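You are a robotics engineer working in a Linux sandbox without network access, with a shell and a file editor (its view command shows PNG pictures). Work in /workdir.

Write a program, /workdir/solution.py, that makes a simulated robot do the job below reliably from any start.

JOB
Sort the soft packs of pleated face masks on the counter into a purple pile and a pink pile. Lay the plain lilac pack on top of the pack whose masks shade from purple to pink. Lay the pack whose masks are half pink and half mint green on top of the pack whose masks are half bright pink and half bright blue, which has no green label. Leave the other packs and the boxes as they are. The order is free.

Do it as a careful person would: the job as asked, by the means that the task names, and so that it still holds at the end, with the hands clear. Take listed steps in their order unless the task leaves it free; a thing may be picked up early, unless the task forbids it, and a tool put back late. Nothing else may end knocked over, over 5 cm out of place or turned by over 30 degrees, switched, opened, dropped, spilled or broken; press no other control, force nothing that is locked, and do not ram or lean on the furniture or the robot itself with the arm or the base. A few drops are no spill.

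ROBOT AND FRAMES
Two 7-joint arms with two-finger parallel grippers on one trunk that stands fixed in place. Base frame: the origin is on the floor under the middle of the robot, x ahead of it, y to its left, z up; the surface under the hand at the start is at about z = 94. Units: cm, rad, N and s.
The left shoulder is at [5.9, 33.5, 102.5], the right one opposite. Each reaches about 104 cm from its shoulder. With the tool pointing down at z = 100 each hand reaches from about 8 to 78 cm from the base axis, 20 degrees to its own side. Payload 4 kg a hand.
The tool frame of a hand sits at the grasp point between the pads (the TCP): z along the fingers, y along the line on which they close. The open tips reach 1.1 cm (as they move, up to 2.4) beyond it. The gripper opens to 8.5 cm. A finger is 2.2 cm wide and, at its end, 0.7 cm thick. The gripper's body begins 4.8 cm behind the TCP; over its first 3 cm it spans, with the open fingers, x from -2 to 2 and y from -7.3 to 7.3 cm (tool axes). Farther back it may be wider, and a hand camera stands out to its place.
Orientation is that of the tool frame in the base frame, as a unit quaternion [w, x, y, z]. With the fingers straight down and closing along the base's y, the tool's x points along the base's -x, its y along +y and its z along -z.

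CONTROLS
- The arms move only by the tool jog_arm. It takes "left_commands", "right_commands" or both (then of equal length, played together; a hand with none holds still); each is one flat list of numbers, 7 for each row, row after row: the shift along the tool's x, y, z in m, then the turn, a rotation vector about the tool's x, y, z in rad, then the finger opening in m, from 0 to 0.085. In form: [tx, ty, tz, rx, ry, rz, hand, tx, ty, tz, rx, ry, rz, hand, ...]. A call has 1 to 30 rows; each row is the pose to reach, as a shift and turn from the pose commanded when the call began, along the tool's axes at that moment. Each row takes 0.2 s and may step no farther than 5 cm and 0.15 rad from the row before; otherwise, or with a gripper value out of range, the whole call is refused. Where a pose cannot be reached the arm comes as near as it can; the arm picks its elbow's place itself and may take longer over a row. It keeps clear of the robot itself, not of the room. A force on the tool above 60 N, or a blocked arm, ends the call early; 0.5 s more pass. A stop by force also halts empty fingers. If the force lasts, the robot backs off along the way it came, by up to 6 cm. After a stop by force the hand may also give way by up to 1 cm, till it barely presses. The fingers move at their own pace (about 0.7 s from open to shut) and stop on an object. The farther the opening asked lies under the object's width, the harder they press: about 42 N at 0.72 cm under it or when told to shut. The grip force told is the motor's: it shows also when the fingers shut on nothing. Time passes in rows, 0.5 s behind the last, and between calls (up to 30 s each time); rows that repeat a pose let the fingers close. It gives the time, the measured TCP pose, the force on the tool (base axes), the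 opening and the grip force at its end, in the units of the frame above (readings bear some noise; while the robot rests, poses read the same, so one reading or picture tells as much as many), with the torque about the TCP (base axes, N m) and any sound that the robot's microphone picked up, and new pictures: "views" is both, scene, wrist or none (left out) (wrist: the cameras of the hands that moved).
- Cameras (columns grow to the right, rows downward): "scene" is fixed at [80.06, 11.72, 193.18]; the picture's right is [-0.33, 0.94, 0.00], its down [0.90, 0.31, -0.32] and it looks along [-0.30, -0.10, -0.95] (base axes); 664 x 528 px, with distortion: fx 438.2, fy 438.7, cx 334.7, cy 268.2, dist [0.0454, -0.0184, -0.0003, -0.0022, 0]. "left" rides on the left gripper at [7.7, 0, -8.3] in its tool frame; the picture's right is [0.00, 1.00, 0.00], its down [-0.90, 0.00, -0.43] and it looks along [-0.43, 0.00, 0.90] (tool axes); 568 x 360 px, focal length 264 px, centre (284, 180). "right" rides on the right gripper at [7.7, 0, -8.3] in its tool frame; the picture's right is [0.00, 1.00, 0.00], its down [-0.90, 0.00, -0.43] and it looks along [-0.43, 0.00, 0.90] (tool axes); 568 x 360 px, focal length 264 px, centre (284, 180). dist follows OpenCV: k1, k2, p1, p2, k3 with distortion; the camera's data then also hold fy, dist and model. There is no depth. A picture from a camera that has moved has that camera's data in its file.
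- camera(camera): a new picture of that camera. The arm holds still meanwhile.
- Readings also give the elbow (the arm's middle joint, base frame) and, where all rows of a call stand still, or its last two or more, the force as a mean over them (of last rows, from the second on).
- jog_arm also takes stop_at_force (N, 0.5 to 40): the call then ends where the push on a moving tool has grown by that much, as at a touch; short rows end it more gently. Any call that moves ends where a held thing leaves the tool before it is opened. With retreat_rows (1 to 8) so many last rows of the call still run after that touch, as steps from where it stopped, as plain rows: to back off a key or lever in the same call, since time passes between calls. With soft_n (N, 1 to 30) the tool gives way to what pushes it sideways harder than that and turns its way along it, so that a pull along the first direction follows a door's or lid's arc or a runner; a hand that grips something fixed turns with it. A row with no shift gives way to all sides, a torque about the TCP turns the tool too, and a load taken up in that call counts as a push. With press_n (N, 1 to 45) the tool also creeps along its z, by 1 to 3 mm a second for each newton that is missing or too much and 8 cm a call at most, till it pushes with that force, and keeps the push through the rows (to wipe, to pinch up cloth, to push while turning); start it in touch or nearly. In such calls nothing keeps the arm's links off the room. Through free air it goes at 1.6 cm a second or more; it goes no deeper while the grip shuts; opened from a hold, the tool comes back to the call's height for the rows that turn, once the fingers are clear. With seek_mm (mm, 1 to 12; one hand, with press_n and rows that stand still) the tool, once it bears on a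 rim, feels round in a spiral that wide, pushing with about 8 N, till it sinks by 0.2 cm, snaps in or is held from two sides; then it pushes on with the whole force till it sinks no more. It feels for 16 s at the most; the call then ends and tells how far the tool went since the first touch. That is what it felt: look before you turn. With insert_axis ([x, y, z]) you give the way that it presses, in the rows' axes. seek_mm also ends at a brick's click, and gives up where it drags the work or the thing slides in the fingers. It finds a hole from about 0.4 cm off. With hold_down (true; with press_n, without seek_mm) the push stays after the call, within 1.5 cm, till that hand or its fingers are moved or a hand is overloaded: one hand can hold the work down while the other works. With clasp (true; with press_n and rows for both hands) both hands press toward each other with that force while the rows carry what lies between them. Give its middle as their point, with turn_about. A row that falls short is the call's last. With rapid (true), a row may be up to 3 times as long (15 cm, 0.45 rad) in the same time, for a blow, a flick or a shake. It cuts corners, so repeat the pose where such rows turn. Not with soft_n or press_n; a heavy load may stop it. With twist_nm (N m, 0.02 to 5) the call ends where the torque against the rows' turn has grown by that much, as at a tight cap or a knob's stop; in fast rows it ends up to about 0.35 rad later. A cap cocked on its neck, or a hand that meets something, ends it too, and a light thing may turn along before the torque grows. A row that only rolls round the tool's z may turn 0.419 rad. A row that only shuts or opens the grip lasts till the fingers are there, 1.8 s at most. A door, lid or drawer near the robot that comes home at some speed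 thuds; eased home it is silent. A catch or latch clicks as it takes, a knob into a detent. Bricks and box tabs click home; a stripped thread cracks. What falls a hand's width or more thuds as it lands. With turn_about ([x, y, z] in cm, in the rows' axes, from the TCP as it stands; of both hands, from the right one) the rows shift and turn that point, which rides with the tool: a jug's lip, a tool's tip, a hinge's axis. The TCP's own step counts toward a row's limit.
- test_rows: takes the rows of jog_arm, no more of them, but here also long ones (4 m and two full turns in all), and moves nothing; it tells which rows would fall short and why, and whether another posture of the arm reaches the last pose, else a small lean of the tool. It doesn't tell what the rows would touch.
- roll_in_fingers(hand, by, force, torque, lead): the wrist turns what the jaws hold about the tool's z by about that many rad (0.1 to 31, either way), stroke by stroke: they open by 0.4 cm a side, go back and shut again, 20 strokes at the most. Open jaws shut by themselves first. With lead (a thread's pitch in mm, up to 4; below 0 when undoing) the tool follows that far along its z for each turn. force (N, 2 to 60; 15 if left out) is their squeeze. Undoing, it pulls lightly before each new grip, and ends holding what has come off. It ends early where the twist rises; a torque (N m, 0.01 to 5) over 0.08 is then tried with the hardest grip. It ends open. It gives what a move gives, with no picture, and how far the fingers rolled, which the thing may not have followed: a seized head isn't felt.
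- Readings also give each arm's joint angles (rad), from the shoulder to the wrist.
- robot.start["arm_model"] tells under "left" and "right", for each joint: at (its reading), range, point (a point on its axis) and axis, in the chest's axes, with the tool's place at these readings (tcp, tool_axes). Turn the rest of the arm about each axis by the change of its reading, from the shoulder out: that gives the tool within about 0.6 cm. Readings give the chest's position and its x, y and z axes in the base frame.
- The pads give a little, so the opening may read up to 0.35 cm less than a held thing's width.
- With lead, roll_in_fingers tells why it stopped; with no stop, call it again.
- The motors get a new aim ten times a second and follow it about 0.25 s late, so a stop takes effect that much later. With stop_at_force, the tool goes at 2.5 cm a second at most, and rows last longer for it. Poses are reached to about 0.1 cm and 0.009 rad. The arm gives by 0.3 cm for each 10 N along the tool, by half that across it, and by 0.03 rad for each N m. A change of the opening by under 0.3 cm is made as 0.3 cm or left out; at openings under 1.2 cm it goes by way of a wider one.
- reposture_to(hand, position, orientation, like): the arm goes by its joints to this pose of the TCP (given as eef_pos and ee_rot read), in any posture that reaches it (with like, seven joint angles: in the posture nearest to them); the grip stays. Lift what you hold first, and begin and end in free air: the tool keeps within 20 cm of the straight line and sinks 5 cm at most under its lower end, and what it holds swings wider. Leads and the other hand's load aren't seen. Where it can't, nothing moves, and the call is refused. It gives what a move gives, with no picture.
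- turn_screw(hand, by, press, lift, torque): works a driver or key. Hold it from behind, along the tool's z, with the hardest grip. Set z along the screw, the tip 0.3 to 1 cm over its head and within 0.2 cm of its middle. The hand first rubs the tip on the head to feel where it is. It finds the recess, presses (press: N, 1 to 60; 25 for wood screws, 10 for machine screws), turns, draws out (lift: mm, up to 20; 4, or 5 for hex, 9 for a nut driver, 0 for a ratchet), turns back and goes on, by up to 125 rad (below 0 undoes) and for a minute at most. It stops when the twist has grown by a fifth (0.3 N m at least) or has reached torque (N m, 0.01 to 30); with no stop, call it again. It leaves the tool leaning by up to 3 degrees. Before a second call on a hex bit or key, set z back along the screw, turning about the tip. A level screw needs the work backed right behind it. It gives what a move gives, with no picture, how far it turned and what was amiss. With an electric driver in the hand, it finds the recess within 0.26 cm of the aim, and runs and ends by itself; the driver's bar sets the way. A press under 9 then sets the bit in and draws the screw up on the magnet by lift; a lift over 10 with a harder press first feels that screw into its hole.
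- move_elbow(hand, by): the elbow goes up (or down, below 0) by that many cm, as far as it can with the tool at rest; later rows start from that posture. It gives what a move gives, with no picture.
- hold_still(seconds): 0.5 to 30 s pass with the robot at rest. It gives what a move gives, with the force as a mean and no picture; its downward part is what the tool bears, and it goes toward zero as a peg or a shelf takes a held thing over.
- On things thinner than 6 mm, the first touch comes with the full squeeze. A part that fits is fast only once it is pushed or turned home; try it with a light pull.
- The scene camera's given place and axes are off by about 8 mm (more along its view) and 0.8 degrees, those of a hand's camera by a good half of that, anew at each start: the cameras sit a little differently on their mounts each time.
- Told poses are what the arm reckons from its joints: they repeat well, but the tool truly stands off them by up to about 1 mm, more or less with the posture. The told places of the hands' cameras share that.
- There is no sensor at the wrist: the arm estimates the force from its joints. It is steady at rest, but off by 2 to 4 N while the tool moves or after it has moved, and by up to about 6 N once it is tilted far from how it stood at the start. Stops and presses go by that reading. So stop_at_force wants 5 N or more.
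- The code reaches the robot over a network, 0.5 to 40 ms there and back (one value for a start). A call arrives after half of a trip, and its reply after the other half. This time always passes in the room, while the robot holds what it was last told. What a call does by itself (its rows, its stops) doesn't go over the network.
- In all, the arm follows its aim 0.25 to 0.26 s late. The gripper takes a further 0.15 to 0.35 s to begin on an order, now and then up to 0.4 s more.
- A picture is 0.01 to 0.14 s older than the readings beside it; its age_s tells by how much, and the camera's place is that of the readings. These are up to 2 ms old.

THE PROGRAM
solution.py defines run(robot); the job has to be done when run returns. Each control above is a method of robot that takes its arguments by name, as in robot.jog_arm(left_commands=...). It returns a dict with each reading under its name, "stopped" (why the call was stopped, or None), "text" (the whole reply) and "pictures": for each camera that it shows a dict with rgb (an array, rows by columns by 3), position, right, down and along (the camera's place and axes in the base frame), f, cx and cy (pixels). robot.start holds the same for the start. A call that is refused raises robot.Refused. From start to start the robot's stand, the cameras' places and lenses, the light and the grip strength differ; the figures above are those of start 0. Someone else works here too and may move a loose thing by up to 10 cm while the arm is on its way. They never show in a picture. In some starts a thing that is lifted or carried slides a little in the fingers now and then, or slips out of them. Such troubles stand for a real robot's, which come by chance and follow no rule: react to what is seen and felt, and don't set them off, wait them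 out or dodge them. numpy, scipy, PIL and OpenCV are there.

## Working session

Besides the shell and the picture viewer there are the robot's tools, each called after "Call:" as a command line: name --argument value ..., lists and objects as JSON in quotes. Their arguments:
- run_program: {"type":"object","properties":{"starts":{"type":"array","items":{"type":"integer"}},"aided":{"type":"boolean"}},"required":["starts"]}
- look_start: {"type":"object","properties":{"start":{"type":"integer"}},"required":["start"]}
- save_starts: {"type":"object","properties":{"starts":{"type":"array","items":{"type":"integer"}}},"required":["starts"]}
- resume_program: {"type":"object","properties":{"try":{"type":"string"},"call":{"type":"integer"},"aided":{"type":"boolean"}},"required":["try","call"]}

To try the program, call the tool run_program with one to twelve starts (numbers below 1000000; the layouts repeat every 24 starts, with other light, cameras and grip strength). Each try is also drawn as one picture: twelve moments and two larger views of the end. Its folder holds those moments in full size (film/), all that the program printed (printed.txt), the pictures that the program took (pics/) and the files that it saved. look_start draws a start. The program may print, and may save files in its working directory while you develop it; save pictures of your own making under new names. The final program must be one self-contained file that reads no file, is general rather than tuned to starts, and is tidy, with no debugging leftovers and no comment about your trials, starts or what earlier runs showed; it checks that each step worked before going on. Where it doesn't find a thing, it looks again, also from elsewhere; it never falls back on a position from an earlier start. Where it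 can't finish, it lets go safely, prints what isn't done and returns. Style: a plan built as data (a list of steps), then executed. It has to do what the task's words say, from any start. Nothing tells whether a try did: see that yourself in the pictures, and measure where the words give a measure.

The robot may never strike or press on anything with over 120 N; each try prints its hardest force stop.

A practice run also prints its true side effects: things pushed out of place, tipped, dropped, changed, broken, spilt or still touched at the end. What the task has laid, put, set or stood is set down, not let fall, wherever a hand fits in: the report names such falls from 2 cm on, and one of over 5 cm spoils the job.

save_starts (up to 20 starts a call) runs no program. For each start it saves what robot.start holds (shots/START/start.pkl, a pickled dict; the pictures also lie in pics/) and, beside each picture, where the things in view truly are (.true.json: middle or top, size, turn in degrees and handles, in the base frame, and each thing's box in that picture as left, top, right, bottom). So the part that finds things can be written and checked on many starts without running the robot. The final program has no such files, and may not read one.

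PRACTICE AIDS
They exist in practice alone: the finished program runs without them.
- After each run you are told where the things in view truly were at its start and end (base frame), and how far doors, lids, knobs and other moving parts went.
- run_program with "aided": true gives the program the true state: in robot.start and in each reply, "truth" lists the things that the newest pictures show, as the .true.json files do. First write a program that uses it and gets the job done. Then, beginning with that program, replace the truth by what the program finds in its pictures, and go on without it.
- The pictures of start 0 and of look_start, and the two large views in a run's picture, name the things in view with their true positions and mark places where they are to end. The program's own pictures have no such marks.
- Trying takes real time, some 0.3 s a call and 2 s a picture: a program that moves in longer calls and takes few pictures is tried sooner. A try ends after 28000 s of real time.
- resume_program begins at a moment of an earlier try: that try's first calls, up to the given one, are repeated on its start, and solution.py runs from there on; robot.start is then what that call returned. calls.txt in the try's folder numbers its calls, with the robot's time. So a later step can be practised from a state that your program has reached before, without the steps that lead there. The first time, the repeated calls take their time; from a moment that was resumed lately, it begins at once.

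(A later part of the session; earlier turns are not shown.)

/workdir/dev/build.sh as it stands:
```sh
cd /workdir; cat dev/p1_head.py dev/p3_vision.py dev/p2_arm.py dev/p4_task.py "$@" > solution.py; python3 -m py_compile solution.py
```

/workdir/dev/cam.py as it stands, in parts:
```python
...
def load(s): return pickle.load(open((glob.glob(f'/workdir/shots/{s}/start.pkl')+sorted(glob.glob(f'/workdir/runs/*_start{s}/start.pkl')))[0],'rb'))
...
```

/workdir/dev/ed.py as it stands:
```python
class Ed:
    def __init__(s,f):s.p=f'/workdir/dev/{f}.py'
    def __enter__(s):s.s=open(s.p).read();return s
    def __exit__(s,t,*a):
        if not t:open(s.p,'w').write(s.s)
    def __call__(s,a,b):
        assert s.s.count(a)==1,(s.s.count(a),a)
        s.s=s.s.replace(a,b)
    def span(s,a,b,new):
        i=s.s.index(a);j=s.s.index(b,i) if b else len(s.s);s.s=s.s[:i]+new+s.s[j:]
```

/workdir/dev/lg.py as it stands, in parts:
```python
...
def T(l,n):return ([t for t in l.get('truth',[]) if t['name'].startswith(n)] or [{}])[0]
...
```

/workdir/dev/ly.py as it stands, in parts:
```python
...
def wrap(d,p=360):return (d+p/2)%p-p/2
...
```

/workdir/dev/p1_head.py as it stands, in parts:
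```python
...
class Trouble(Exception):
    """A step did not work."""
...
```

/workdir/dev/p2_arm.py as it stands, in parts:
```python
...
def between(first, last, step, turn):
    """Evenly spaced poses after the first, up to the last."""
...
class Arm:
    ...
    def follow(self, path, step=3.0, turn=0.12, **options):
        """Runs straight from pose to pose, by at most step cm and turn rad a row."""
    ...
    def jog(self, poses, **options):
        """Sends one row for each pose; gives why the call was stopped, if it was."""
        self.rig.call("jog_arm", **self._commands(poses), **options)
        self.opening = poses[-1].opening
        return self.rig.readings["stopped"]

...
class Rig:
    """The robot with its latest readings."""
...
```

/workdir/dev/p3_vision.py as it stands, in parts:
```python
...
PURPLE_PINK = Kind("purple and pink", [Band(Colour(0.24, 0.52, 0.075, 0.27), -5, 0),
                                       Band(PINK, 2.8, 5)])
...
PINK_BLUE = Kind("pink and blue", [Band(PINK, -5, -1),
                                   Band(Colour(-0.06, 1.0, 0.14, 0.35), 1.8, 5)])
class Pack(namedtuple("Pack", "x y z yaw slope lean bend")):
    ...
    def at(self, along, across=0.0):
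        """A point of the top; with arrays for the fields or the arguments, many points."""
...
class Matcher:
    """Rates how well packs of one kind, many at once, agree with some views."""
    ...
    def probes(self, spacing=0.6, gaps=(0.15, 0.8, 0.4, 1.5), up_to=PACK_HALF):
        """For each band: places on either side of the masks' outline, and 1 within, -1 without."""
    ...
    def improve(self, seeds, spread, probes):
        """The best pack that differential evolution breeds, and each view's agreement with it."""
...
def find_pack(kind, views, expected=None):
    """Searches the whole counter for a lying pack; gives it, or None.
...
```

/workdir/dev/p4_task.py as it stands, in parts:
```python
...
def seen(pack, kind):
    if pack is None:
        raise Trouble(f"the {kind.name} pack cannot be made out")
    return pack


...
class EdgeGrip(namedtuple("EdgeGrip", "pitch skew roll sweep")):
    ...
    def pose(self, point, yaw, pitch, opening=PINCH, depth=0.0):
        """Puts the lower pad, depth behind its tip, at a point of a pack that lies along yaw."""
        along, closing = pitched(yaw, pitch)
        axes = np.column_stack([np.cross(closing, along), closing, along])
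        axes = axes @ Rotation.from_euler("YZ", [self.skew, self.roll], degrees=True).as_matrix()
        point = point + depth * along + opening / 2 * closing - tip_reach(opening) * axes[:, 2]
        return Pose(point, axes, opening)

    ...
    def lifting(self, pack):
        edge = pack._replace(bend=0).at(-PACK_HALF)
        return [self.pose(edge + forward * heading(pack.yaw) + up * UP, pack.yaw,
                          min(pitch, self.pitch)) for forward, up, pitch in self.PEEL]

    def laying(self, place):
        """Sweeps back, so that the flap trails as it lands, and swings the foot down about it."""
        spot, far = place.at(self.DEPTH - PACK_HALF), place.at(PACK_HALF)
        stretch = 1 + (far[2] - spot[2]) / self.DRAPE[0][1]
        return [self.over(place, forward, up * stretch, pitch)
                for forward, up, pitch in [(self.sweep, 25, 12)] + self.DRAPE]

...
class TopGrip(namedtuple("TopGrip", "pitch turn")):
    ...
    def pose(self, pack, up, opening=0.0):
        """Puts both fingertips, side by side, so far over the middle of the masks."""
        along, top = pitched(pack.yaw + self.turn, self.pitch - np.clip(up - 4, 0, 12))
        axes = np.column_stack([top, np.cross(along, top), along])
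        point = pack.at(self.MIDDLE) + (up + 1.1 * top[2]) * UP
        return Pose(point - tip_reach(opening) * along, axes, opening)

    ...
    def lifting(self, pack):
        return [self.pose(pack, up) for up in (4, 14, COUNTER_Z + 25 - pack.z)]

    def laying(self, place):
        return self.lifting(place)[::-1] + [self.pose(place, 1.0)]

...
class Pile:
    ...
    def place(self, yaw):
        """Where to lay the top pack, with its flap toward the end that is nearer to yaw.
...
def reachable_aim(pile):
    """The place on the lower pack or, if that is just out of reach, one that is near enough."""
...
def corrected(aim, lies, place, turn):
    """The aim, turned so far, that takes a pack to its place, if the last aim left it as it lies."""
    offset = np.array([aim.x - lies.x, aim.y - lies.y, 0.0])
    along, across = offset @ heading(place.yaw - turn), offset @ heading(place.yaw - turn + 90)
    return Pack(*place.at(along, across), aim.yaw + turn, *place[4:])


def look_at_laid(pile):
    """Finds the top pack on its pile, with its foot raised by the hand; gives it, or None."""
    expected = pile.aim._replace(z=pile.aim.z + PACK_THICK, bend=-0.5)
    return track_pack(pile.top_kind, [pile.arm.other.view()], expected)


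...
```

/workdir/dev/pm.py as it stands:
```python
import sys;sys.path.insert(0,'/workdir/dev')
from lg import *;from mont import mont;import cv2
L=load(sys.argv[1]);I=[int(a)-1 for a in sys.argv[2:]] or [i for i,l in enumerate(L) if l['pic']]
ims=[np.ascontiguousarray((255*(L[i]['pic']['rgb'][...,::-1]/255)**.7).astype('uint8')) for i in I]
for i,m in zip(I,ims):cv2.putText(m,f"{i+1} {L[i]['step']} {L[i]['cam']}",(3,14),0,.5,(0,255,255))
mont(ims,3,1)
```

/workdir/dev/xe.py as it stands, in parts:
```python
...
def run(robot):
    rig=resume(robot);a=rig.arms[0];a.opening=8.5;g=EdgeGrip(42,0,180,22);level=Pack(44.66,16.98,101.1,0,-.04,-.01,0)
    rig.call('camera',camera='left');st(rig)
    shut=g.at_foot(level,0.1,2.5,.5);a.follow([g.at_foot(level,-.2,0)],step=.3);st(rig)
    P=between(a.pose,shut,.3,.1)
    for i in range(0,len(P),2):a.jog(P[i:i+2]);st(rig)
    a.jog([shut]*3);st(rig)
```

Call:
resume_program --try "056_start58" --call 15 --aided true

```text
start 58: the program ran to its end; ended at 41 s after 10 calls; force stops 0; side effects: masks lilac is still touched; picture: runs/057_start58/film.png
truly, at the start (base frame, cm): lilac mask pack middle [45.0, 17.0, 101.3], turned -90.0 degrees; purple and pink mask pack middle [76.6, -9.8, 96.2], turned 23.0 degrees; pink and green mask pack middle [45.1, -11.0, 100.5], turned -90.0 degrees; pink and blue mask pack middle [83.2, 16.3, 96.0], turned 101.0 degrees; pink sweets box middle [43.5, -11.0, 96.7], turned 0.0 degrees; soap box middle [43.5, 17.0, 99.1], turned -90.0 degrees; berry chew bar middle [45.5, -11.0, 95.2], turned 0.0 degrees; berry chew bar middle [48.0, -11.0, 95.2], turned 1.0 degrees; soap box middle [43.5, 17.0, 95.7], turned -90.0 degrees; soap box middle [50.5, 17.0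, 99.1], turned -90.0 degrees; soap box middle [50.5, 17.0, 95.7], turned -90.0 degrees; kitchen scale tare button middle [50.9, 37.5, 95.9], slid to -0.0 (shut 0.0, open 0.2); kitchen scale middle [59.5, 43.0, 94.9], turned -90.0 degrees
truly, at the end (base frame, cm): lilac mask pack middle [45.1, 17.0, 101.2]; purple and pink mask pack middle [76.6, -9.8, 96.2], turned 23.0 degrees; pink and green mask pack middle [45.1, -11.0, 100.5], turned -90.0 degrees; pink and blue mask pack middle [83.2, 16.3, 96.0], turned 101.0 degrees; soap box middle [43.5, 17.0, 99.1], turned -90.0 degrees; soap box middle [43.5, 17.0, 95.7], turned -90.0 degrees; soap box middle [50.5, 17.0, 99.1], turned -90.0 degrees; soap box middle [50.5, 17.0, 95.7], turned -90.0 degrees; kitchen scale tare button middle [50.9, 37.5, 95.9], slid to -0.0 (shut 0.0, open 0.2); pink sweets box middle [43.5, -11.0, 96.7], turned 0.0 degrees; berry chew bar middle [45.5, -11.0, 95.2], turned 0.0 degrees; kitchen scale middle [59.5, 43.0, 94.9], turned -90.0 degrees
truly, parts that move: kitchen scale tare button slides from 0 (shut) to 2 (open) mm: -0 at the start, -0 to -0 on the way, -0 at the end
 t 31.8 op 8.51 F 0.0 lowtip [34.8 17.  98.7] [45.0, 17.0, 101.3]
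 t 32.9 op 8.51 F 0.0 lowtip [34.1 16.9 99.1] [45.0, 17.0, 101.3]
 t 34.3 op 7.43 F 0.0 lowtip [34.2 17.  99.4] [45.0, 17.0, 101.3]
 t 35.2 op 6.25 F 0.1 lowtip [34.4 16.9 99.5] [45.4, 17.0, 101.0] foot [ 32.8  17.  101. ] depth 2.1 off -0.00
 t 36.1 op 5.11 F 0.2 lowtip [ 34.4  17.  100.1] [45.6, 17.0, 101.1] foot [ 33.  17. 101.] depth 1.6 off -0.25
 t 37.0 op 3.92 F 0.0 lowtip [ 34.5  17.  100.3] [45.7, 17.0, 101.1] foot [ 33.2  17.  101. ] depth 1.4 off -0.31
 t 38.4 op 2.84 F 0.1 lowtip [ 34.4  16.9 100.7] [45.9, 17.0, 101.1] foot [ 33.3  17.  101.2] depth 1.2 off -0.34
 t 39.3 op 1.64 F 0.1 lowtip [ 34.5  17.  101.2] [46.0, 17.0, 101.2] foot [ 33.4  17.  101.8] depth 1.2 off -0.35
 t 40.2 op 0.16 F 17.1 lowtip [ 34.5  17.  101.7] [45.2, 17.0, 101.2] foot [ 32.9  17.1 102.5] depth 1.7 off -0.52
 t 41.3 op 0.16 F 17.2 lowtip [ 34.6  17.  101.7] [45.1, 17.0, 101.2] foot [ 33.   17.1 102.3] depth 1.6 off -0.63
```

```bash
cd /workdir; cat dev/fake.py; python3 - <<'E'
import pickle,glob
for r in sorted(glob.glob('/workdir/runs/05[26]_*')):print(r[-11:],pickle.load(open(r+'/start.pkl','rb'))['left_eef_pos'])
E
```

```text
"""Offline robot: kinematics only."""
import sys,os,time;sys.path.insert(0,'/workdir/dev')
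from cam import load
import json
exec(open('/workdir/solution.py').read())
os.makedirs('/tmp/fk',exist_ok=True);os.chdir('/tmp/fk');os.system('rm -f log.pkl trace.txt')
class Fake:
    class Refused(Exception):pass
    def __init__(s,n):
        s.start=load(n);s.start['truth']=json.load(open(f'/workdir/shots/{n}/pics/000_scene.true.json'))['things'];s.L=dict(s.start);s.L['text']=''
        s.k={a.name:a.joints for a in Rig(s).arms}
    def set(s,h,q,p,A):
        x,y,z,w=Rotation.from_matrix(A).as_quat();s.L.update({h+'_joint angles':list(q),h+'_eef_pos':list(p),h+'_ee_rot':[w,x,y,z]});return s.L
    def camera(s,camera):return s.L
    def reposture_to(s,hand,position,orientation,like):
        return s.set(hand,like,position,Rotation.from_quat(np.roll(orientation,-1)).as_matrix())
    def jog_arm(s,**a):
        h='left' if 'left_commands' in a else 'right';R=np.reshape(a[h+'_commands'],(-1,7));assert len(R)<=30
        p0=np.array(s.L[h+'_eef_pos']);A0=Rotation.from_quat(np.roll(s.L[h+'_ee_rot'],-1)).as_matrix();q=np.array([s.L[h+'_joint angles']])
        for r in R:
            p=p0+A0@r[:3]*100;A=A0@Rotation.from_rotvec(r[3:6]).as_matrix();q,m=s.k[h].solve(q,p[None],A[None],4)
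            if m[0]>.5:print('miss',STEP,m)
        s.L[h+'_opening']=max(r[6]*100,.15);s.L['time']+=.2*len(R)+.5
        return s.set(h,q[0],p,A)
for n in map(int,sys.argv[1:]):
    t=time.time();LAST.clear();f=Fake(n);run(f);print(n,'cpu',round(time.time()-t,1),'t',f.L['time'])
052_start61 [34.16, 15.67, 119.26]
052_start64 [40.81, 21.17, 115.19]
052_start65 [34.66, 14.53, 119.6]
052_start68 [40.06, 22.52, 112.7]
052_start69 [40.6, 21.55, 115.62]
052_start70 [33.92, 16.21, 118.21]
056_start55 [39.83, 22.97, 112.61]
056_start57 [41.41, 20.0, 112.66]
056_start58 [34.32, 15.4, 119.2]
056_start59 [41.43, 19.94, 115.52]
056_start61 [34.16, 15.67, 119.26]
056_start62 [34.19, 15.56, 116.58]
056_start72 [37.43, 26.72, 119.14]
056_start73 [32.64, 18.68, 120.71]
```

```bash
cd /workdir/dev; python3 - <<'E'
from ed import Ed
with Ed('p4_task') as R:
    R('''    pile.aim = reachable_aim(pile)
''','''    pile.top = pile.aim = reachable_aim(pile)
''')
    R('''        lies = look_at_laid(pile)
        pile.top = lies or place
''','''        pile.top = seen(look_at_laid(pile), pile.top_kind)
''')
    R('''        aims = [corrected(pile.aim, lies, place, share * wrap(place.yaw - lies.yaw))
''','''        aims = [corrected(pile.aim, pile.top, place, share * wrap(place.yaw - pile.top.yaw))
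''')
E
cat > sc.py <<'E'
SCEN={39.83:dict(top=(7,-7)),41.41:dict(bottom=(-7,7)),41.43:dict(lift=('lil','pin')),37.43:dict(mid=('lil',)),32.64:dict(mid=('pin',)),34.19:dict(end=('lil','pin')),
      34.32:dict(top=(-7,7)),34.16:dict(bottom=(7,7)),40.81:dict(early=('lil',)),34.66:dict(early=('pin',)),40.06:dict(lift=('lil','pin')),40.6:dict(end=('lil',)),33.92:dict(mid=('lil',))}
USED=set()
def once(rig,pile,k):
    v=SCEN.get(rig.robot.start['left_eef_pos'][0],{}).get(k);n=pile.top_kind.name[:3]
    if v is None or (k,n) in USED or (isinstance(v[0],str) and n not in v):return None
    USED.add((k,n));print('SCEN',k,n);return v
def slip(arm):
    o=arm.opening;arm.jog([arm.pose._replace(opening=3)]*6);arm.jog([arm.pose._replace(opening=o)]*4)
_cg,_lf,_cy=choose_grip,lift,carry
def choose_grip(rig,pile):
    for k in('top','bottom'):
        v=once(rig,pile,k)
        if v:p=getattr(pile,k);setattr(pile,k,p._replace(x=p.x+v[0],y=p.y+v[1]))
    _cg(rig,pile)
def lift(rig,pile):
    if once(rig,pile,'lift'):pile.arm.follow(pile.grip.lifting(pile.top)[:3],step=1.5);slip(pile.arm);rig.readings['stopped']='left the tool';raise Trouble('slipped')
    _lf(rig,pile)
def carry(rig,pile):
    for k,f in(('early',.1),('mid',.45),('end',.95)):
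        if once(rig,pile,k):P=between(pile.arm.pose,pile.grip.laying(pile.aim)[0],2.5,.07);pile.arm.jog(P[:max(1,int(f*len(P)))]);slip(pile.arm)
    _cy(rig,pile)
E
cd ..; sh dev/build.sh dev/dbg.py dev/sc.py
```

```text
(no output)
```

Call:
run_program --starts '[55,57,59,72,73,62]' --aided true

```text
start 55: the program ran to its end; ended at 111 s after 65 calls; force stops 0; side effects: none; picture: runs/058_start55/film.png
truly, at the start (base frame, cm): lilac mask pack middle [40.0, 17.0, 101.3], turned -90.0 degrees; purple and pink mask pack middle [71.6, -9.8, 96.2], turned 23.0 degrees; pink and green mask pack middle [40.1, -11.0, 100.5], turned -90.0 degrees; pink and blue mask pack middle [78.2, 16.3, 96.0], turned 101.0 degrees; soap box middle [38.5, 17.0, 99.1], turned -90.0 degrees; soap box middle [45.5, 17.0, 99.1], turned -90.0 degrees; soap box middle [38.5, 17.0, 95.7], turned -90.0 degrees; soap box middle [45.5, 17.0, 95.7], turned -90.0 degrees; pink sweets box middle [38.5, -11.0, 96.7], turned 0.0 degrees; kitchen scale tare button middle [45.9, 37.5, 95.9], slid to -0.0 (shut 0.0, open 0.2); berry chew bar middle [40.5, -11.0, 95.2], turned 0.0 degrees; berry chew bar middle [43.0, -11.0, 95.2], turned 1.0 degrees; kitchen scale middle [54.5, 43.0, 94.9], turned -90.0 degrees; green-label mask pack middle [74.4, 27.8, 95.2], turned 95.0 degrees; green-label mask pack middle [72.0, -2.1, 95.5], turned 6.0 degrees
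truly, at the end (base frame, cm): lilac mask pack middle [72.3, -8.7, 97.1]; purple and pink mask pack middle [66.7, -10.2, 95.4], turned 43.0 degrees; pink and green mask pack middle [79.0, 15.6, 97.1]; pink and blue mask pack middle [78.0, 16.7, 95.9], turned 100.0 degrees; kitchen scale tare button middle [45.9, 37.5, 95.9], slid to -0.0 (shut 0.0, open 0.2); kitchen scale middle [54.5, 43.0, 94.9], turned -90.0 degrees; soap box middle [45.5, 17.0, 99.1], turned -90.0 degrees; soap box middle [38.5, 17.0, 99.1], turned -90.0 degrees; soap box middle [45.5, 17.0, 95.7], turned -90.0 degrees; soap box middle [38.5, 17.0, 95.7], turned -90.0 degrees; pink sweets box middle [38.5, -11.0, 96.7], turned 0.0 degrees
truly, parts that move: kitchen scale tare button slides from 0 (shut) to 2 (open) mm: -0 at the start, -0 to -0 on the way, -0 at the end
SCEN top lil
SCEN top pin
Done: the lilac pack on the purple and pink pack.
Done: the pink and green pack on the pink and blue pack.

start 57: the program ran to its end; ended at 140 s after 79 calls; force stops 0; side effects: none; picture: runs/058_start57/film.png
truly, at the start (base frame, cm): lilac mask pack middle [35.0, 17.0, 101.3], turned -90.0 degrees; purple and pink mask pack middle [66.6, -9.8, 96.2], turned 23.0 degrees; pink and green mask pack middle [35.1, -11.0, 100.5], turned -90.0 degrees; pink and blue mask pack middle [73.2, 16.3, 96.0], turned 101.0 degrees; soap box middle [40.5, 17.0, 99.1], turned -90.0 degrees; soap box middle [33.5, 17.0, 99.1], turned -90.0 degrees; soap box middle [40.5, 17.0, 95.7], turned -90.0 degrees; soap box middle [33.5, 17.0, 95.7], turned -90.0 degrees; pink sweets box middle [33.5, -11.0, 96.7], turned 0.0 degrees; kitchen scale tare button middle [40.9, 37.5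, 95.9], slid to -0.0 (shut 0.0, open 0.2); kitchen scale middle [49.5, 43.0, 94.9], turned -90.0 degrees; green-label mask pack middle [69.4, 27.8, 95.2], turned 95.0 degrees; green-label mask pack middle [67.0, -2.1, 95.5], turned 6.0 degrees; kids mask pack middle [78.2, -11.2, 96.4], turned 128.0 degrees; kids mask pack middle [73.7, -42.8, 94.6], turned 76.0 degrees; white mask pack middle [82.1, 18.7, 95.8], turned -170.0 degrees
truly, at the end (base frame, cm): lilac mask pack middle [70.2, -8.4, 97.0]; purple and pink mask pack middle [63.8, -10.7, 95.5], turned 19.0 degrees; pink and green mask pack middle [74.3, 17.7, 96.4]; pink and blue mask pack middle [72.6, 16.9, 95.3]; kitchen scale tare button middle [40.9, 37.5, 95.9], slid to -0.0 (shut 0.0, open 0.2); kitchen scale middle [49.5, 43.0, 94.9], turned -90.0 degrees; soap box middle [40.5, 17.0, 99.1], turned -90.0 degrees; soap box middle [33.5, 17.0, 99.1], turned -90.0 degrees; soap box middle [40.5, 17.0, 95.7], turned -90.0 degrees; soap box middle [33.5, 17.0, 95.7], turned -90.0 degrees
truly, parts that move: kitchen scale tare button slides from 0 (shut) to 2 (open) mm: -0 at the start, -0 to -0 on the way, -0 at the end
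SCEN bottom lil
!! 39 77.5 ['stopped in row 7 (left hand): the held thing left the tool; the commanded pose is now the measured one']
lay failed: the left arm stopped: stopped in row 7 (left hand): the held thing left the tool; the commanded pose is now the measured one
SCEN bottom pin
Done: the lilac pack on the purple and pink pack.
Done: the pink and green pack on the pink and blue pack.

start 59: the program ran to its end; ended at 210 s after 116 calls; force stops 0; side effects: none; picture: runs/058_start59/film.png
truly, at the start (base frame, cm): lilac mask pack middle [40.0, 17.0, 101.3], turned -90.0 degrees; purple and pink mask pack middle [71.6, -9.8, 96.2], turned 23.0 degrees; pink and green mask pack middle [40.1, -11.0, 100.5], turned -90.0 degrees; pink and blue mask pack middle [78.2, 16.3, 96.0], turned 101.0 degrees; soap box middle [38.5, 17.0, 99.1], turned -90.0 degrees; soap box middle [45.5, 17.0, 99.1], turned -90.0 degrees; pink sweets box middle [38.5, -11.0, 96.7], turned 0.0 degrees; berry chew bar middle [43.0, -11.0, 95.2], turned 1.0 degrees; berry chew bar middle [40.5, -11.0, 95.2], turned 0.0 degrees; berry chew bar middle [38.0, -11.0, 95.2], turned -1.0 degrees; soap box middle [38.5, 17.0, 95.7], turned -90.0 degrees; soap box middle [45.5, 17.0, 95.7], turned -90.0 degrees; kitchen scale tare button middle [45.9, 37.5, 95.9], slid to -0.0 (shut 0.0, open 0.2); kitchen scale middle [54.5, 43.0, 94.9], turned -90.0 degrees; green-label mask pack middle [72.0, -2.1, 95.5], turned 6.0 degrees; green-label mask pack middle [74.4, 27.8, 95.2], turned 95.0 degrees
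truly, at the end (base frame, cm): lilac mask pack middle [73.0, -11.6, 96.7]; purple and pink mask pack middle [71.4, -9.8, 96.0]; pink and green mask pack middle [74.3, 17.3, 96.7]; pink and blue mask pack middle [78.2, 16.4, 95.9], turned 99.0 degrees; kitchen scale tare button middle [45.9, 37.5, 95.9], slid to -0.0 (shut 0.0, open 0.2); kitchen scale middle [54.5, 43.0, 94.9], turned -90.0 degrees; soap box middle [45.5, 17.0, 99.1], turned -90.0 degrees; soap box middle [38.5, 17.0, 99.1], turned -90.0 degrees; soap box middle [45.5, 17.0, 95.7], turned -90.0 degrees; soap box middle [38.5, 17.0, 95.7], turned -90.0 degrees; pink sweets box middle [39.7, -11.1, 96.7], turned -1.0 degrees
truly, parts that move: kitchen scale tare button slides from 0 (shut) to 2 (open) mm: -0 at the start, -0 to -0 on the way, -0 at the end
SCEN lift lil
lift failed: slipped
SCEN lift pin
lift failed: slipped
Done: the lilac pack on the purple and pink pack.
Done: the pink and green pack on the pink and blue pack.

start 72: the program ran to its end; ended at 189 s after 104 calls; force stops 0; side effects: none; picture: runs/058_start72/film.png
truly, at the start (base frame, cm): lilac mask pack middle [40.0, 22.0, 101.3], turned -90.0 degrees; purple and pink mask pack middle [71.6, -4.8, 96.2], turned 23.0 degrees; pink and green mask pack middle [40.1, -6.0, 100.5], turned -90.0 degrees; pink and blue mask pack middle [78.2, 21.3, 96.0], turned 101.0 degrees; pink sweets box middle [38.5, -6.0, 96.7], turned 0.0 degrees; berry chew bar middle [43.0, -6.0, 95.2], turned 1.0 degrees; berry chew bar middle [40.5, -6.0, 95.2], turned 0.0 degrees; soap box middle [38.5, 22.0, 99.1], turned -90.0 degrees; soap box middle [45.5, 22.0, 99.1], turned -90.0 degrees; soap box middle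 [38.5, 22.0, 95.7], turned -90.0 degrees; soap box middle [45.5, 22.0, 95.7], turned -90.0 degrees; kitchen scale tare button middle [45.9, 42.5, 95.9], slid to -0.0 (shut 0.0, open 0.2); green-label mask pack middle [72.0, 2.9, 95.5], turned 6.0 degrees; kitchen scale middle [54.5, 48.0, 94.9], turned -90.0 degrees; kids mask pack middle [83.2, -6.2, 96.4], turned 128.0 degrees
truly, at the end (base frame, cm): lilac mask pack middle [71.8, -3.6, 98.4]; purple and pink mask pack middle [72.5, -4.5, 95.9]; pink and green mask pack middle [76.9, 21.8, 96.8]; pink and blue mask pack middle [77.5, 21.9, 95.9], turned 103.0 degrees; kitchen scale tare button middle [45.9, 42.5, 95.9], slid to -0.0 (shut 0.0, open 0.2); kitchen scale middle [54.5, 48.0, 94.9], turned -90.0 degrees; soap box middle [45.5, 22.0, 99.1], turned -90.0 degrees; soap box middle [38.5, 22.0, 99.1], turned -90.0 degrees; soap box middle [45.5, 22.0, 95.7], turned -90.0 degrees; soap box middle [38.5, 22.0, 95.7], turned -90.0 degrees
truly, parts that move: kitchen scale tare button slides from 0 (shut) to 2 (open) mm: -0 at the start, -0 to -0 on the way, -0 at the end
SCEN mid lil
lay failed: the lilac pack cannot be made out
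!! 43 86.9 ['stopped in row 7 (left hand): the held thing left the tool; the commanded pose is now the measured one']
lay failed: the lilac pack cannot be made out
Done: the lilac pack on the purple and pink pack.
Done: the pink and green pack on the pink and blue pack.

start 73: the program ran to its end; ended at 179 s after 93 calls; force stops 0; side effects: none; picture: runs/058_start73/film.png
truly, at the start (base frame, cm): lilac mask pack middle [35.0, 17.0, 101.3], turned -90.0 degrees; purple and pink mask pack middle [66.6, -9.8, 96.2], turned 23.0 degrees; pink and green mask pack middle [35.1, -11.0, 100.5], turned -90.0 degrees; pink and blue mask pack middle [73.2, 16.3, 96.0], turned 101.0 degrees; berry chew bar middle [38.0, -11.0, 95.2], turned 1.0 degrees; berry chew bar middle [35.5, -11.0, 95.2], turned 0.0 degrees; pink sweets box middle [33.5, -11.0, 96.7], turned 0.0 degrees; soap box middle [40.5, 17.0, 99.1], turned -90.0 degrees; soap box middle [33.5, 17.0, 95.7], turned -90.0 degrees; soap box middle [40.5, 17.0, 95.7], turned -90.0 degrees; kitchen scale tare button middle [40.9, 37.5, 95.9], slid to -0.0 (shut 0.0, open 0.2); green-label mask pack middle [67.0, -2.0, 95.5], turned 6.0 degrees; kitchen scale middle [49.5, 43.0, 94.9], turned -90.0 degrees; kids mask pack middle [78.2, -11.2, 96.4], turned 128.0 degrees; kids mask pack middle [73.7, -42.8, 94.6], turned 76.0 degrees
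truly, at the end (base frame, cm): lilac mask pack middle [66.4, -9.8, 97.3]; purple and pink mask pack middle [66.2, -10.0, 96.0], turned 24.0 degrees; pink and green mask pack middle [72.1, 16.4, 97.0]; pink and blue mask pack middle [72.8, 16.8, 96.0], turned 101.0 degrees; kitchen scale tare button middle [40.9, 37.5, 95.9], slid to -0.0 (shut 0.0, open 0.2); kitchen scale middle [49.5, 43.0, 94.9], turned -90.0 degrees; soap box middle [39.9, 18.0, 99.1], turned -88.0 degrees; soap box middle [33.5, 17.0, 99.1], turned -90.0 degrees; soap box middle [40.5, 17.0, 95.7], turned -90.0 degrees; soap box middle [33.5, 17.0, 95.7], turned -90.0 degrees
truly, parts that move: kitchen scale tare button slides from 0 (shut) to 2 (open) mm: -0 at the start, -0 to -0 on the way, -0 at the end
SCEN mid pin
lay failed: the pink and green pack cannot be made out
lay failed: the pink and green pack cannot be made out
Done: the lilac pack on the purple and pink pack.
Done: the pink and green pack on the pink and blue pack.

start 62: the program ran to its end; ended at 273 s after 143 calls; force stops 0; side effects: masks kids was pushed out of place; masks pastel was pushed out of place; masks pinkgreen was dropped, not set down; pink and green mask pack was let fall 9 cm into its place; picture: runs/058_start62/film.png
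truly, at the start (base frame, cm): lilac mask pack middle [45.0, 17.0, 101.3], turned -90.0 degrees; purple and pink mask pack middle [76.6, -9.8, 96.2], turned 23.0 degrees; pink and green mask pack middle [45.1, -11.0, 100.5], turned -90.0 degrees; pink and blue mask pack middle [83.2, 16.3, 96.0], turned 101.0 degrees; soap box middle [43.5, 17.0, 99.1], turned -90.0 degrees; soap box middle [43.5, 17.0, 95.7], turned -90.0 degrees; soap box middle [50.5, 17.0, 99.1], turned -90.0 degrees; pink sweets box middle [43.5, -11.0, 96.7], turned 0.0 degrees; soap box middle [50.5, 17.0, 95.7], turned -90.0 degrees; berry chew bar middle [45.5, -11.0, 95.2], turned 0.0 degrees; berry chew bar middle [48.0, -11.0, 95.2], turned 1.0 degrees; kitchen scale tare button middle [50.9, 37.5, 95.9], slid to -0.0 (shut 0.0, open 0.2); kitchen scale middle [59.5, 43.0, 94.9], turned -90.0 degrees
truly, at the end (base frame, cm): lilac mask pack middle [80.7, -14.6, 95.0]; purple and pink mask pack middle [74.7, -12.1, 95.1]; pink and green mask pack middle [81.5, 16.1, 96.2]; pink and blue mask pack middle [84.6, 15.4, 95.7]; kitchen scale tare button middle [50.9, 37.5, 95.9], slid to -0.0 (shut 0.0, open 0.2); kitchen scale middle [59.5, 43.0, 94.9], turned -90.0 degrees; soap box middle [43.5, 17.0, 99.1], turned -90.0 degrees; soap box middle [50.5, 17.0, 99.1], turned -90.0 degrees; soap box middle [43.5, 17.0, 95.7], turned -90.0 degrees; soap box middle [50.5, 17.0, 95.7], turned -90.0 degrees; pink sweets box middle [43.5, -11.0, 96.7], turned 0.0 degrees
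truly, parts that move: kitchen scale tare button slides from 0 (shut) to 2 (open) mm: -0 at the start, -0 to -0 on the way, -0 at the end
SCEN end lil
carry failed: the right hand cannot reach its lookout
take failed: jog_arm was refused: the controller broke the call off; the robot may have moved
survey failed: the left hand cannot reach its lookout
choose_grip failed: no hand can carry the lilac pack to its pile
choose_grip failed: no hand can carry the lilac pack to its pile
survey failed: the left hand cannot reach its lookout
SCEN end pin
inspect failed: the pink and green pack does not lie squarely on its pile
carry failed: the right hand cannot reach its lookout
NOT done: the lilac pack on the purple and pink pack.
Done: the pink and green pack on the pink and blue pack.
```

```bash
cd /workdir; cat > dev/bt.py <<'E'
import sys;sys.path.insert(0,'/workdir/dev')
from lg import *
L=load(sys.argv[1]);h=sys.argv[2];last=None
for i,l in enumerate(L):
    o=[(t['name'][:10],t['centre'],t.get('yaw',t.get('turn','soft' if 'corners' in t else ''))) for n in (('lilac','purple') if h=='left' else('pink and g','pink and b')) for t in [T(l,n)] if t]
    if o!=last and l['control']!='test_rows':print(i+1,l['step'],l['control'][:3],l['time'],np.array(l[h+'_eef_pos']),l[h+'_opening'],*o)
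    last=o
E
python3 dev/bt.py 058_start55 left | sed -n 4,22p; python3 dev/bt.py 058_start57 left | sed -n 4,32p; grep -E "purple|GRIP|test" runs/058_start5[57]/trace.txt | cut -c1-200; python3 dev/pm.py 058_start55 20 23 27 31 32
```

```text
17 lift jog 36.0 [ 47.   17.2 127.4] 0.44 ('lilac mask', [52.0, 17.5, 117.4], 'soft') ('purple and', [71.6, -9.8, 96.2], 23.0)
19 carry jog 40.9 [ 77.1 -19.1 119.4] 0.44 ('lilac mask', [79.7, -23.6, 109.8], 'soft') ('purple and', [71.6, -9.8, 96.2], 23.0)
23 lay jog 47.1 [ 67.3   0.8 101.1] 0.4 ('lilac mask', [73.0, -9.1, 97.8], 'soft') ('purple and', [67.9, -9.8, 95.7], 38.0)
25 let_go jog 49.3 [ 67.9  -0.5 102.1] 5.0 ('lilac mask', [72.9, -9.2, 97.8], 'soft') ('purple and', [67.9, -9.8, 95.7], 39.0)
26 let_go jog 51.6 [ 67.3   0.7 101.1] 5.0 ('lilac mask', [72.9, -9.1, 97.4], 'soft') ('purple and', [67.9, -9.8, 95.7], 39.0)
27 let_go jog 53.6 [ 66.2   2.7 101.4] 5.0 ('lilac mask', [72.7, -9.0, 97.2], 'soft') ('purple and', [67.6, -9.9, 95.6], 40.0)
29 let_go jog 56.6 [ 65.    5.  119.1] 5.0 ('lilac mask', [72.7, -9.0, 97.2], 'soft') ('purple and', [67.5, -9.9, 95.6], 40.0)
47 lift jog 84.2 [ 42.8  45.9 128.9] 8.52 ('lilac mask', [72.6, -8.9, 97.2], 'soft') ('purple and', [67.4, -10.0, 95.6], 41.0)
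49 carry jog 88.7 [ 42.8  45.9 128.9] 8.52 ('lilac mask', [72.5, -8.9, 97.2], 'soft') ('purple and', [67.2, -10.0, 95.5], 41.0)
53 lay jog 95.2 [ 42.8  45.9 128.9] 8.52 ('lilac mask', [72.4, -8.8, 97.2], 'soft') ('purple and', [67.0, -10.1, 95.5], 42.0)
56 let_go jog 99.8 [ 42.8  45.9 128.9] 8.52 ('lilac mask', [72.4, -8.8, 97.2], 'soft') ('purple and', [66.9, -10.2, 95.5], 42.0)
57 let_go jog 101.7 [ 42.8  45.9 128.9] 8.52 ('lilac mask', [72.4, -8.8, 97.2], 'soft') ('purple and', [66.9, -10.2, 95.4], 42.0)
59 let_go jog 104.7 [ 42.8  45.9 128.9] 8.52 ('lilac mask', [72.3, -8.8, 97.2], 'soft') ('purple and', [66.9, -10.2, 95.4], 42.0)
60 inspect jog 105.9 [ 42.8  45.9 128.9] 8.52 ('lilac mask', [72.3, -8.8, 97.2], 'soft') ('purple and', [66.8, -10.2, 95.4], 42.0)
61 inspect rep 110.6 [ 42.8  45.9 128.9] 8.52 ('lilac mask', [72.3, -8.7, 97.1], 'soft') ('purple and', [66.7, -10.2, 95.4], 43.0)
18 lift jog 35.7 [ 42.   17.  127.2] 0.19 ('lilac mask', [47.4, 16.1, 117.5], 'soft') ('purple and', [66.6, -9.8, 96.2], 23.0)
19 lift cam 35.7 [ 42.   17.  127.2] 0.19 ('lilac mask', [47.4, 16.2, 117.4], 'soft') ('purple and', [66.6, -9.8, 96.2], 23.0)
20 carry jog 40.2 [ 64.4 -11.6 120.7] 0.19 ('lilac mask', [67.8, -17.4, 111.2], 'soft') ('purple and', [66.6, -9.8, 96.2], 23.0)
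21 carry cam 40.2 [ 64.4 -11.6 120.7] 0.19 ('lilac mask', [67.9, -17.3, 111.2], 'soft') ('purple and', [66.6, -9.8, 96.2], 23.0)
22 carry cam 40.2 [ 64.4 -11.6 120.7] 0.19 ('lilac mask', [67.9, -17.1, 111.2], 'soft') ('purple and', [66.6, -9.8, 96.2], 23.0)
24 lay jog 47.0 [ 64.2  -2.4 107.5] 0.15 ('lilac mask', [70.1, -11.1, 100.3], 'soft') ('purple and', [66.2, -9.7, 96.1], 25.0)
25 lay jog 49.1 [ 62.6   1.  100. ] 0.15 ('lilac mask', [69.4, -9.4, 97.9], 'soft') ('purple and', [66.2, -9.7, 96.1], 25.0)
26 lay cam 49.1 [ 62.6   1.  100. ] 0.15 ('lilac mask', [69.4, -9.5, 97.9], 'soft') ('purple and', [66.2, -9.7, 96.1], 25.0)
30 lay jog 55.0 [ 71.3 -18.7 120.6] 0.15 ('lilac mask', [72.7, -23.0, 109.4], 'soft') ('purple and', [64.4, -10.5, 96.0], 18.0)
31 lay jog 61.5 [ 64.2   1.4 103.5] 0.19 ('lilac mask', [63.2, -10.7, 98.1], 'soft') ('purple and', [64.4, -10.5, 95.9], 18.0)
32 lay jog 62.9 [64.1  2.8 99.9] 0.15 ('lilac mask', [63.3, -10.1, 97.1], 'soft') ('purple and', [64.3, -10.5, 95.9], 18.0)
37 lay jog 68.8 [ 66.8 -18.5 120.4] 0.15 ('lilac mask', [66.6, -23.3, 109.4], 'soft') ('purple and', [64.3, -10.5, 95.9], 18.0)
38 lay jog 75.3 [ 64.1   1.2 107.5] 0.19 ('lilac mask', [70.7, -8.1, 99.7], 'soft') ('purple and', [64.2, -10.5, 95.9], 18.0)
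39 lay jog 77.5 [ 62.5   3.9 100.8] 0.61 ('lilac mask', [70.7, -7.8, 97.3], 'soft') ('purple and', [64.2, -10.5, 95.9], 18.0)
42 survey rep 83.6 [ 42.8  45.9 128.9] 8.51 ('lilac mask', [70.6, -7.8, 97.3], 'soft') ('purple and', [64.2, -10.5, 95.9], 18.0)
49 choose_grip rep 94.2 [ 42.8  45.9 128.9] 8.51 ('lilac mask', [70.6, -7.9, 97.2], 'soft') ('purple and', [64.2, -10.5, 95.8], 18.0)
53 take jog 96.2 [ 42.8  45.9 128.9] 8.51 ('lilac mask', [70.6, -8.0, 97.2], 'soft') ('purple and', [64.2, -10.6, 95.8], 18.0)
59 take jog 103.9 [ 42.8  45.9 128.9] 8.51 ('lilac mask', [70.6, -8.0, 97.2], 'soft') ('purple and', [64.2, -10.6, 95.8], 19.0)
60 lift jog 109.1 [ 42.8  45.9 128.9] 8.51 ('lilac mask', [70.6, -8.1, 97.2], 'soft') ('purple and', [64.2, -10.6, 95.8], 19.0)
62 carry jog 114.0 [ 42.8  45.9 128.9] 8.51 ('lilac mask', [70.6, -8.1, 97.2], 'soft') ('purple and', [64.1, -10.6, 95.8], 19.0)
67 lay jog 123.1 [ 42.8  45.9 128.9] 8.51 ('lilac mask', [70.5, -8.3, 97.2], 'soft') ('purple and', [64.1, -10.6, 95.8], 19.0)
69 let_go jog 125.4 [ 42.8  45.9 128.9] 8.51 ('lilac mask', [70.5, -8.3, 97.2], 'soft') ('purple and', [64.1, -10.7, 95.8], 19.0)
70 let_go jog 127.7 [ 42.8  45.9 128.9] 8.51 ('lilac mask', [70.4, -8.3, 97.1], 'soft') ('purple and', [64.0, -10.6, 95.5], 19.0)
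73 let_go jog 132.7 [ 42.8  45.9 128.9] 8.51 ('lilac mask', [70.3, -8.3, 97.0], 'soft') ('purple and', [63.9, -10.6, 95.5], 19.0)
74 inspect jog 133.9 [ 42.8  45.9 128.9] 8.51 ('lilac mask', [70.3, -8.3, 97.0], 'soft') ('purple and', [63.9, -10.7, 95.5], 19.0)
75 inspect rep 139.8 [ 42.8  45.9 128.9] 8.51 ('lilac mask', [70.2, -8.4, 97.0], 'soft') ('purple and', [63.8, -10.7, 95.5], 19.0)
runs/058_start55/trace.txt:   fit 5 purple and pink [ 71.9 -10.3  96.2 115.6] [ 0.16 -0.22 -0.13  9.    0.63  0.66] foot [ 77.33 -21.58  94.8 ]
runs/058_start55/trace.txt:GRIP left EdgeGrip [ 42.   0. 180.  22.]
runs/058_start55/trace.txt:   test 9 every row is in reach
runs/058_start55/trace.txt:   fit 21 purple and pink [ 71.7  -9.8  96.2 117.7] [ 0.16 -0.22 -0.13  9.    0.    0.73] foot [ 77.49 -20.86  94.8 ]
runs/058_start55/trace.txt:   test 22 every row is in reach
runs/058_start55/trace.txt:GRIP right EdgeGrip [50.   0.   0.  14.5]
runs/058_start55/trace.txt:   test 39 every row is in reach
runs/058_start55/trace.txt:   test 52 every row is in reach
runs/058_start57/trace.txt:   fit 6 purple and pink [ 66.4  -9.8  95.9 113.2] [ 0.06 -0.21 -0.25  9.    0.82  0.75] foot [ 71.32 -21.21  96.14]
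runs/058_start57/trace.txt:GRIP left EdgeGrip [ 50.   0. 180.  22.]
runs/058_start57/trace.txt:   test 10 every row is in reach
runs/058_start57/trace.txt:   fit 22 purple and pink [ 66.3  -9.7  95.9 113.4] [ 0.06 -0.21 -0.25  9.    0.12  0.8 ] foot [ 71.21 -21.13  96.14]
runs/058_start57/trace.txt:   test 23 every row is in reach
runs/058_start57/trace.txt:   test 27 every row is in reach
runs/058_start57/trace.txt:   test 28 every row is in reach
runs/058_start57/trace.txt:   test 29 every row is in reach
runs/058_start57/trace.txt:   test 34 every row is in reach
runs/058_start57/trace.txt:   test 35 every row is in reach
runs/058_start57/trace.txt:   test 36 every row is in reach
runs/058_start57/trace.txt:GRIP right EdgeGrip [42.  0.  0. 22.]
runs/058_start57/trace.txt:   test 52 every row is in reach
runs/058_start57/trace.txt:   test 65 every row is in reachTraceback (most recent call last):
  File "/workdir/dev/pm.py", line 4, in <module>
    ims=[np.ascontiguousarray((255*(L[i]['pic']['rgb'][...,::-1]/255)**.7).astype('uint8')) for i in I]
                                    ~~~~~~~~~~~^^^^^^^
TypeError: 'NoneType' object is not subscriptable
```

View /workdir/dev/v.png

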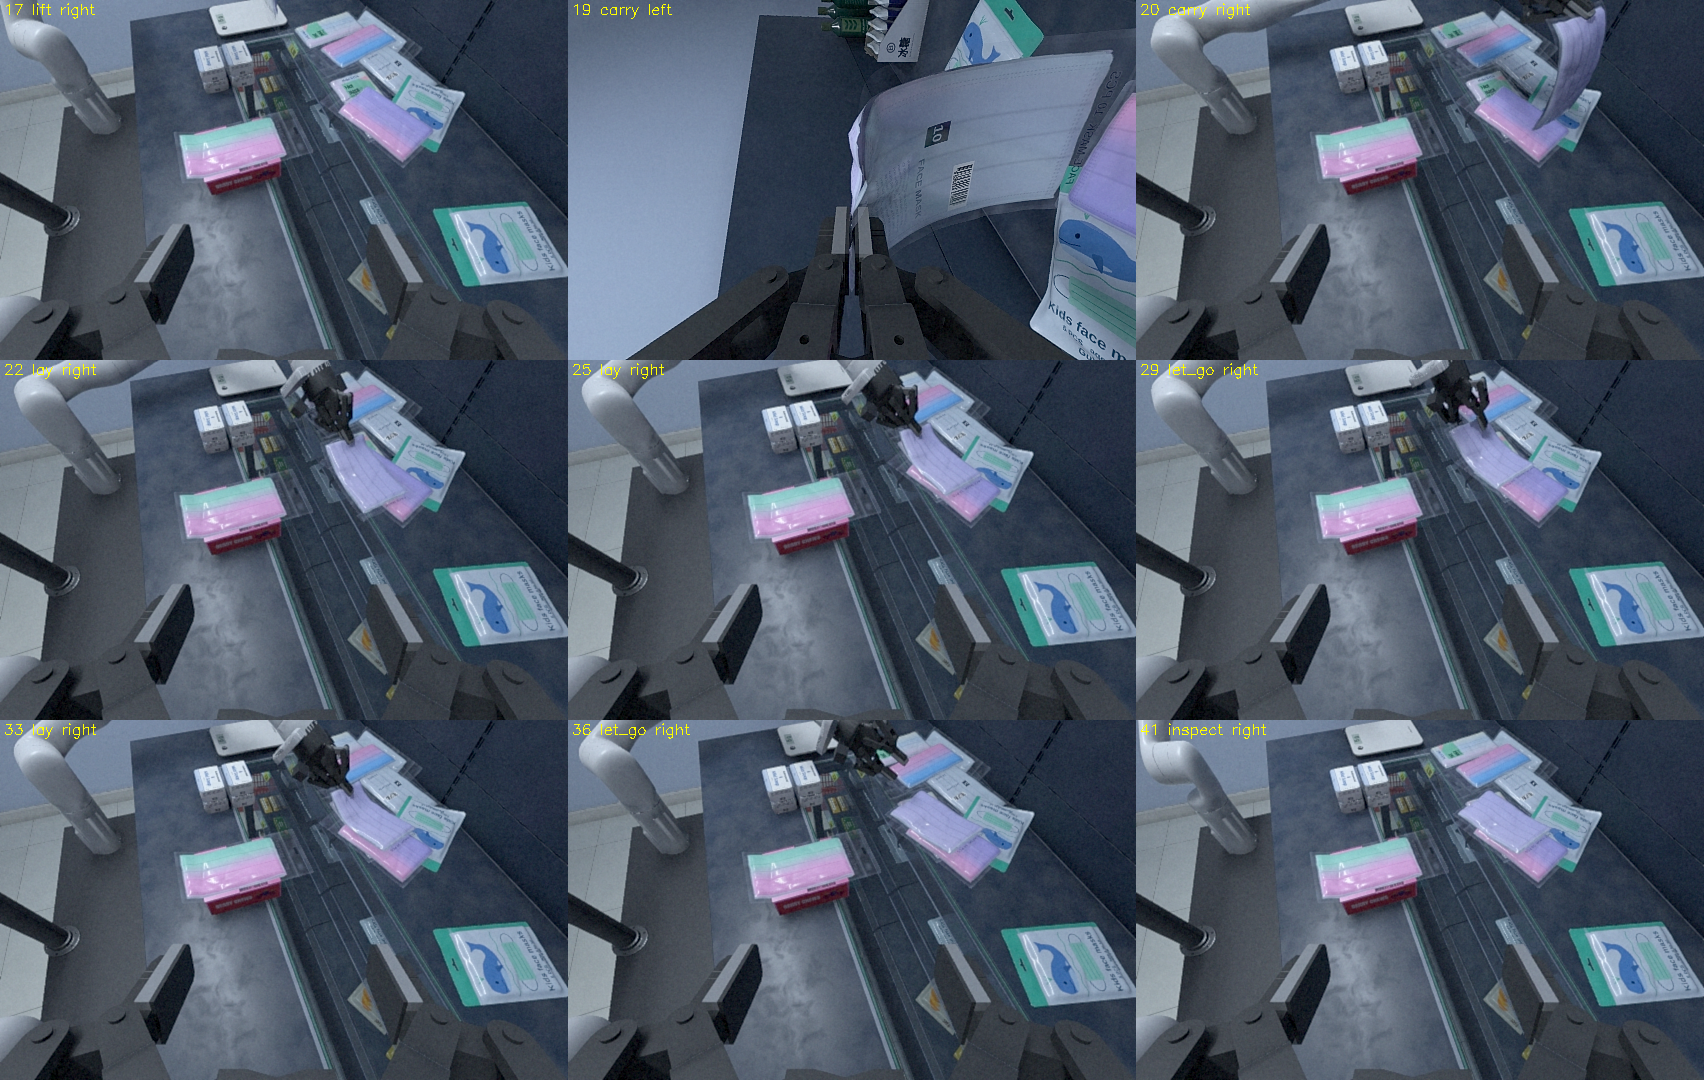

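```bash
cd /workdir/dev; cat > bv.py <<'E'
import sys,pickle,glob,os;sys.path.insert(0,'/workdir/dev')
for f in('p1_head','p3_vision','p2_arm','p4_task'):exec(open(f'/workdir/dev/{f}.py').read())
import lg
np.set_printoptions(precision=2,suppress=True,linewidth=200)
OFF=[(0,0),(-5,-5),(5,-5),(0,-5)]
class Replay:
    class Refused(Exception):pass
    def __init__(s,run):s.start=pickle.load(open(f'/workdir/runs/{run}/start.pkl','rb'));s.L=lg.load(run);s.rig=Rig(s);s.n=int(run.split('start')[1])
    def camera(s,camera):l=s.L[s.i];return {**l,'pictures':{camera:l['pic']}}
    def view(s,i):s.i=i;return s.rig.arms[s.L[i]['cam']=='right'].view()
def runs(*a):return [os.path.basename(r) for x in a for r in sorted(glob.glob('/workdir/runs/'+x+'*'))]
def job(run):
    R=Replay(run);I=[i for i,l in enumerate(R.L) if l['cam']][:2];V=[R.view(i) for i in I];o=[]
    for kind in(PURPLE_PINK,PINK_BLUE):
        m=Matcher(kind,V);p=find_pack(kind,V);P=[p]
        P.append(m.improve(p._replace(bend=0,slope=0),(1,1,1,6,.08,.08,0),m.probes())[0])
        P.append(m.improve(P[-1],(.4,.4,.4,2,.03,.03,0),m.probes())[0])
        o.append([[q.x-OFF[R.n%4][0],q.y-OFF[R.n%4][1],q.z,q.yaw%360,q.slope,q.lean,q._replace(bend=0).at(-12.5)[2],q.at(9.6)[2]] for q in P])
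    return o
if __name__=='__main__':
    from multiprocessing import Pool
    rs=list({r.split('_')[1]:r for r in runs('039','041','051','052','054','056','058')}.values());A=np.array(Pool().map(job,rs));print(len(rs))
    for k in(0,1):
        for v in range(3):print(k,v,A[:,k,v].mean(0),A[:,k,v].std(0),A[:,k,v,-2:].min(0),A[:,k,v,-2:].max(0))
E
time python3 bv.py
```

```text
multiprocessing.pool.RemoteTraceback: 
"""
Traceback (most recent call last):
  File "/workdir/dev/bv.py", line 13, in job
    R=Replay(run);I=[i for i,l in enumerate(R.L) if l['cam']][:2];V=[R.view(i) for i in I];o=[]
  File "/workdir/dev/bv.py", line 8, in __init__
    def __init__(s,run):s.start=pickle.load(open(f'/workdir/runs/{run}/start.pkl','rb'));s.L=lg.load(run);s.rig=Rig(s);s.n=int(run.split('start')[1])
                                            ~~~~^^^^^^^^^^^^^^^^^^^^^^^^^^^^^^^^^^^^^^^
FileNotFoundError: [Errno 2] No such file or directory: '/workdir/runs/039_start48/start.pkl'
"""

The above exception was the direct cause of the following exception:

Traceback (most recent call last):
  File "/workdir/dev/bv.py", line 22, in <module>
    rs=list({r.split('_')[1]:r for r in runs('039','041','051','052','054','056','058')}.values());A=np.array(Pool().map(job,rs));print(len(rs))
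                                                                                                              ~~~~~~~~~~^^^^^^^^
FileNotFoundError: [Errno 2] No such file or directory: '/workdir/runs/039_start48/start.pkl'

real	0m23.229s
user	0m39.754s
sys	0m4.258s
```

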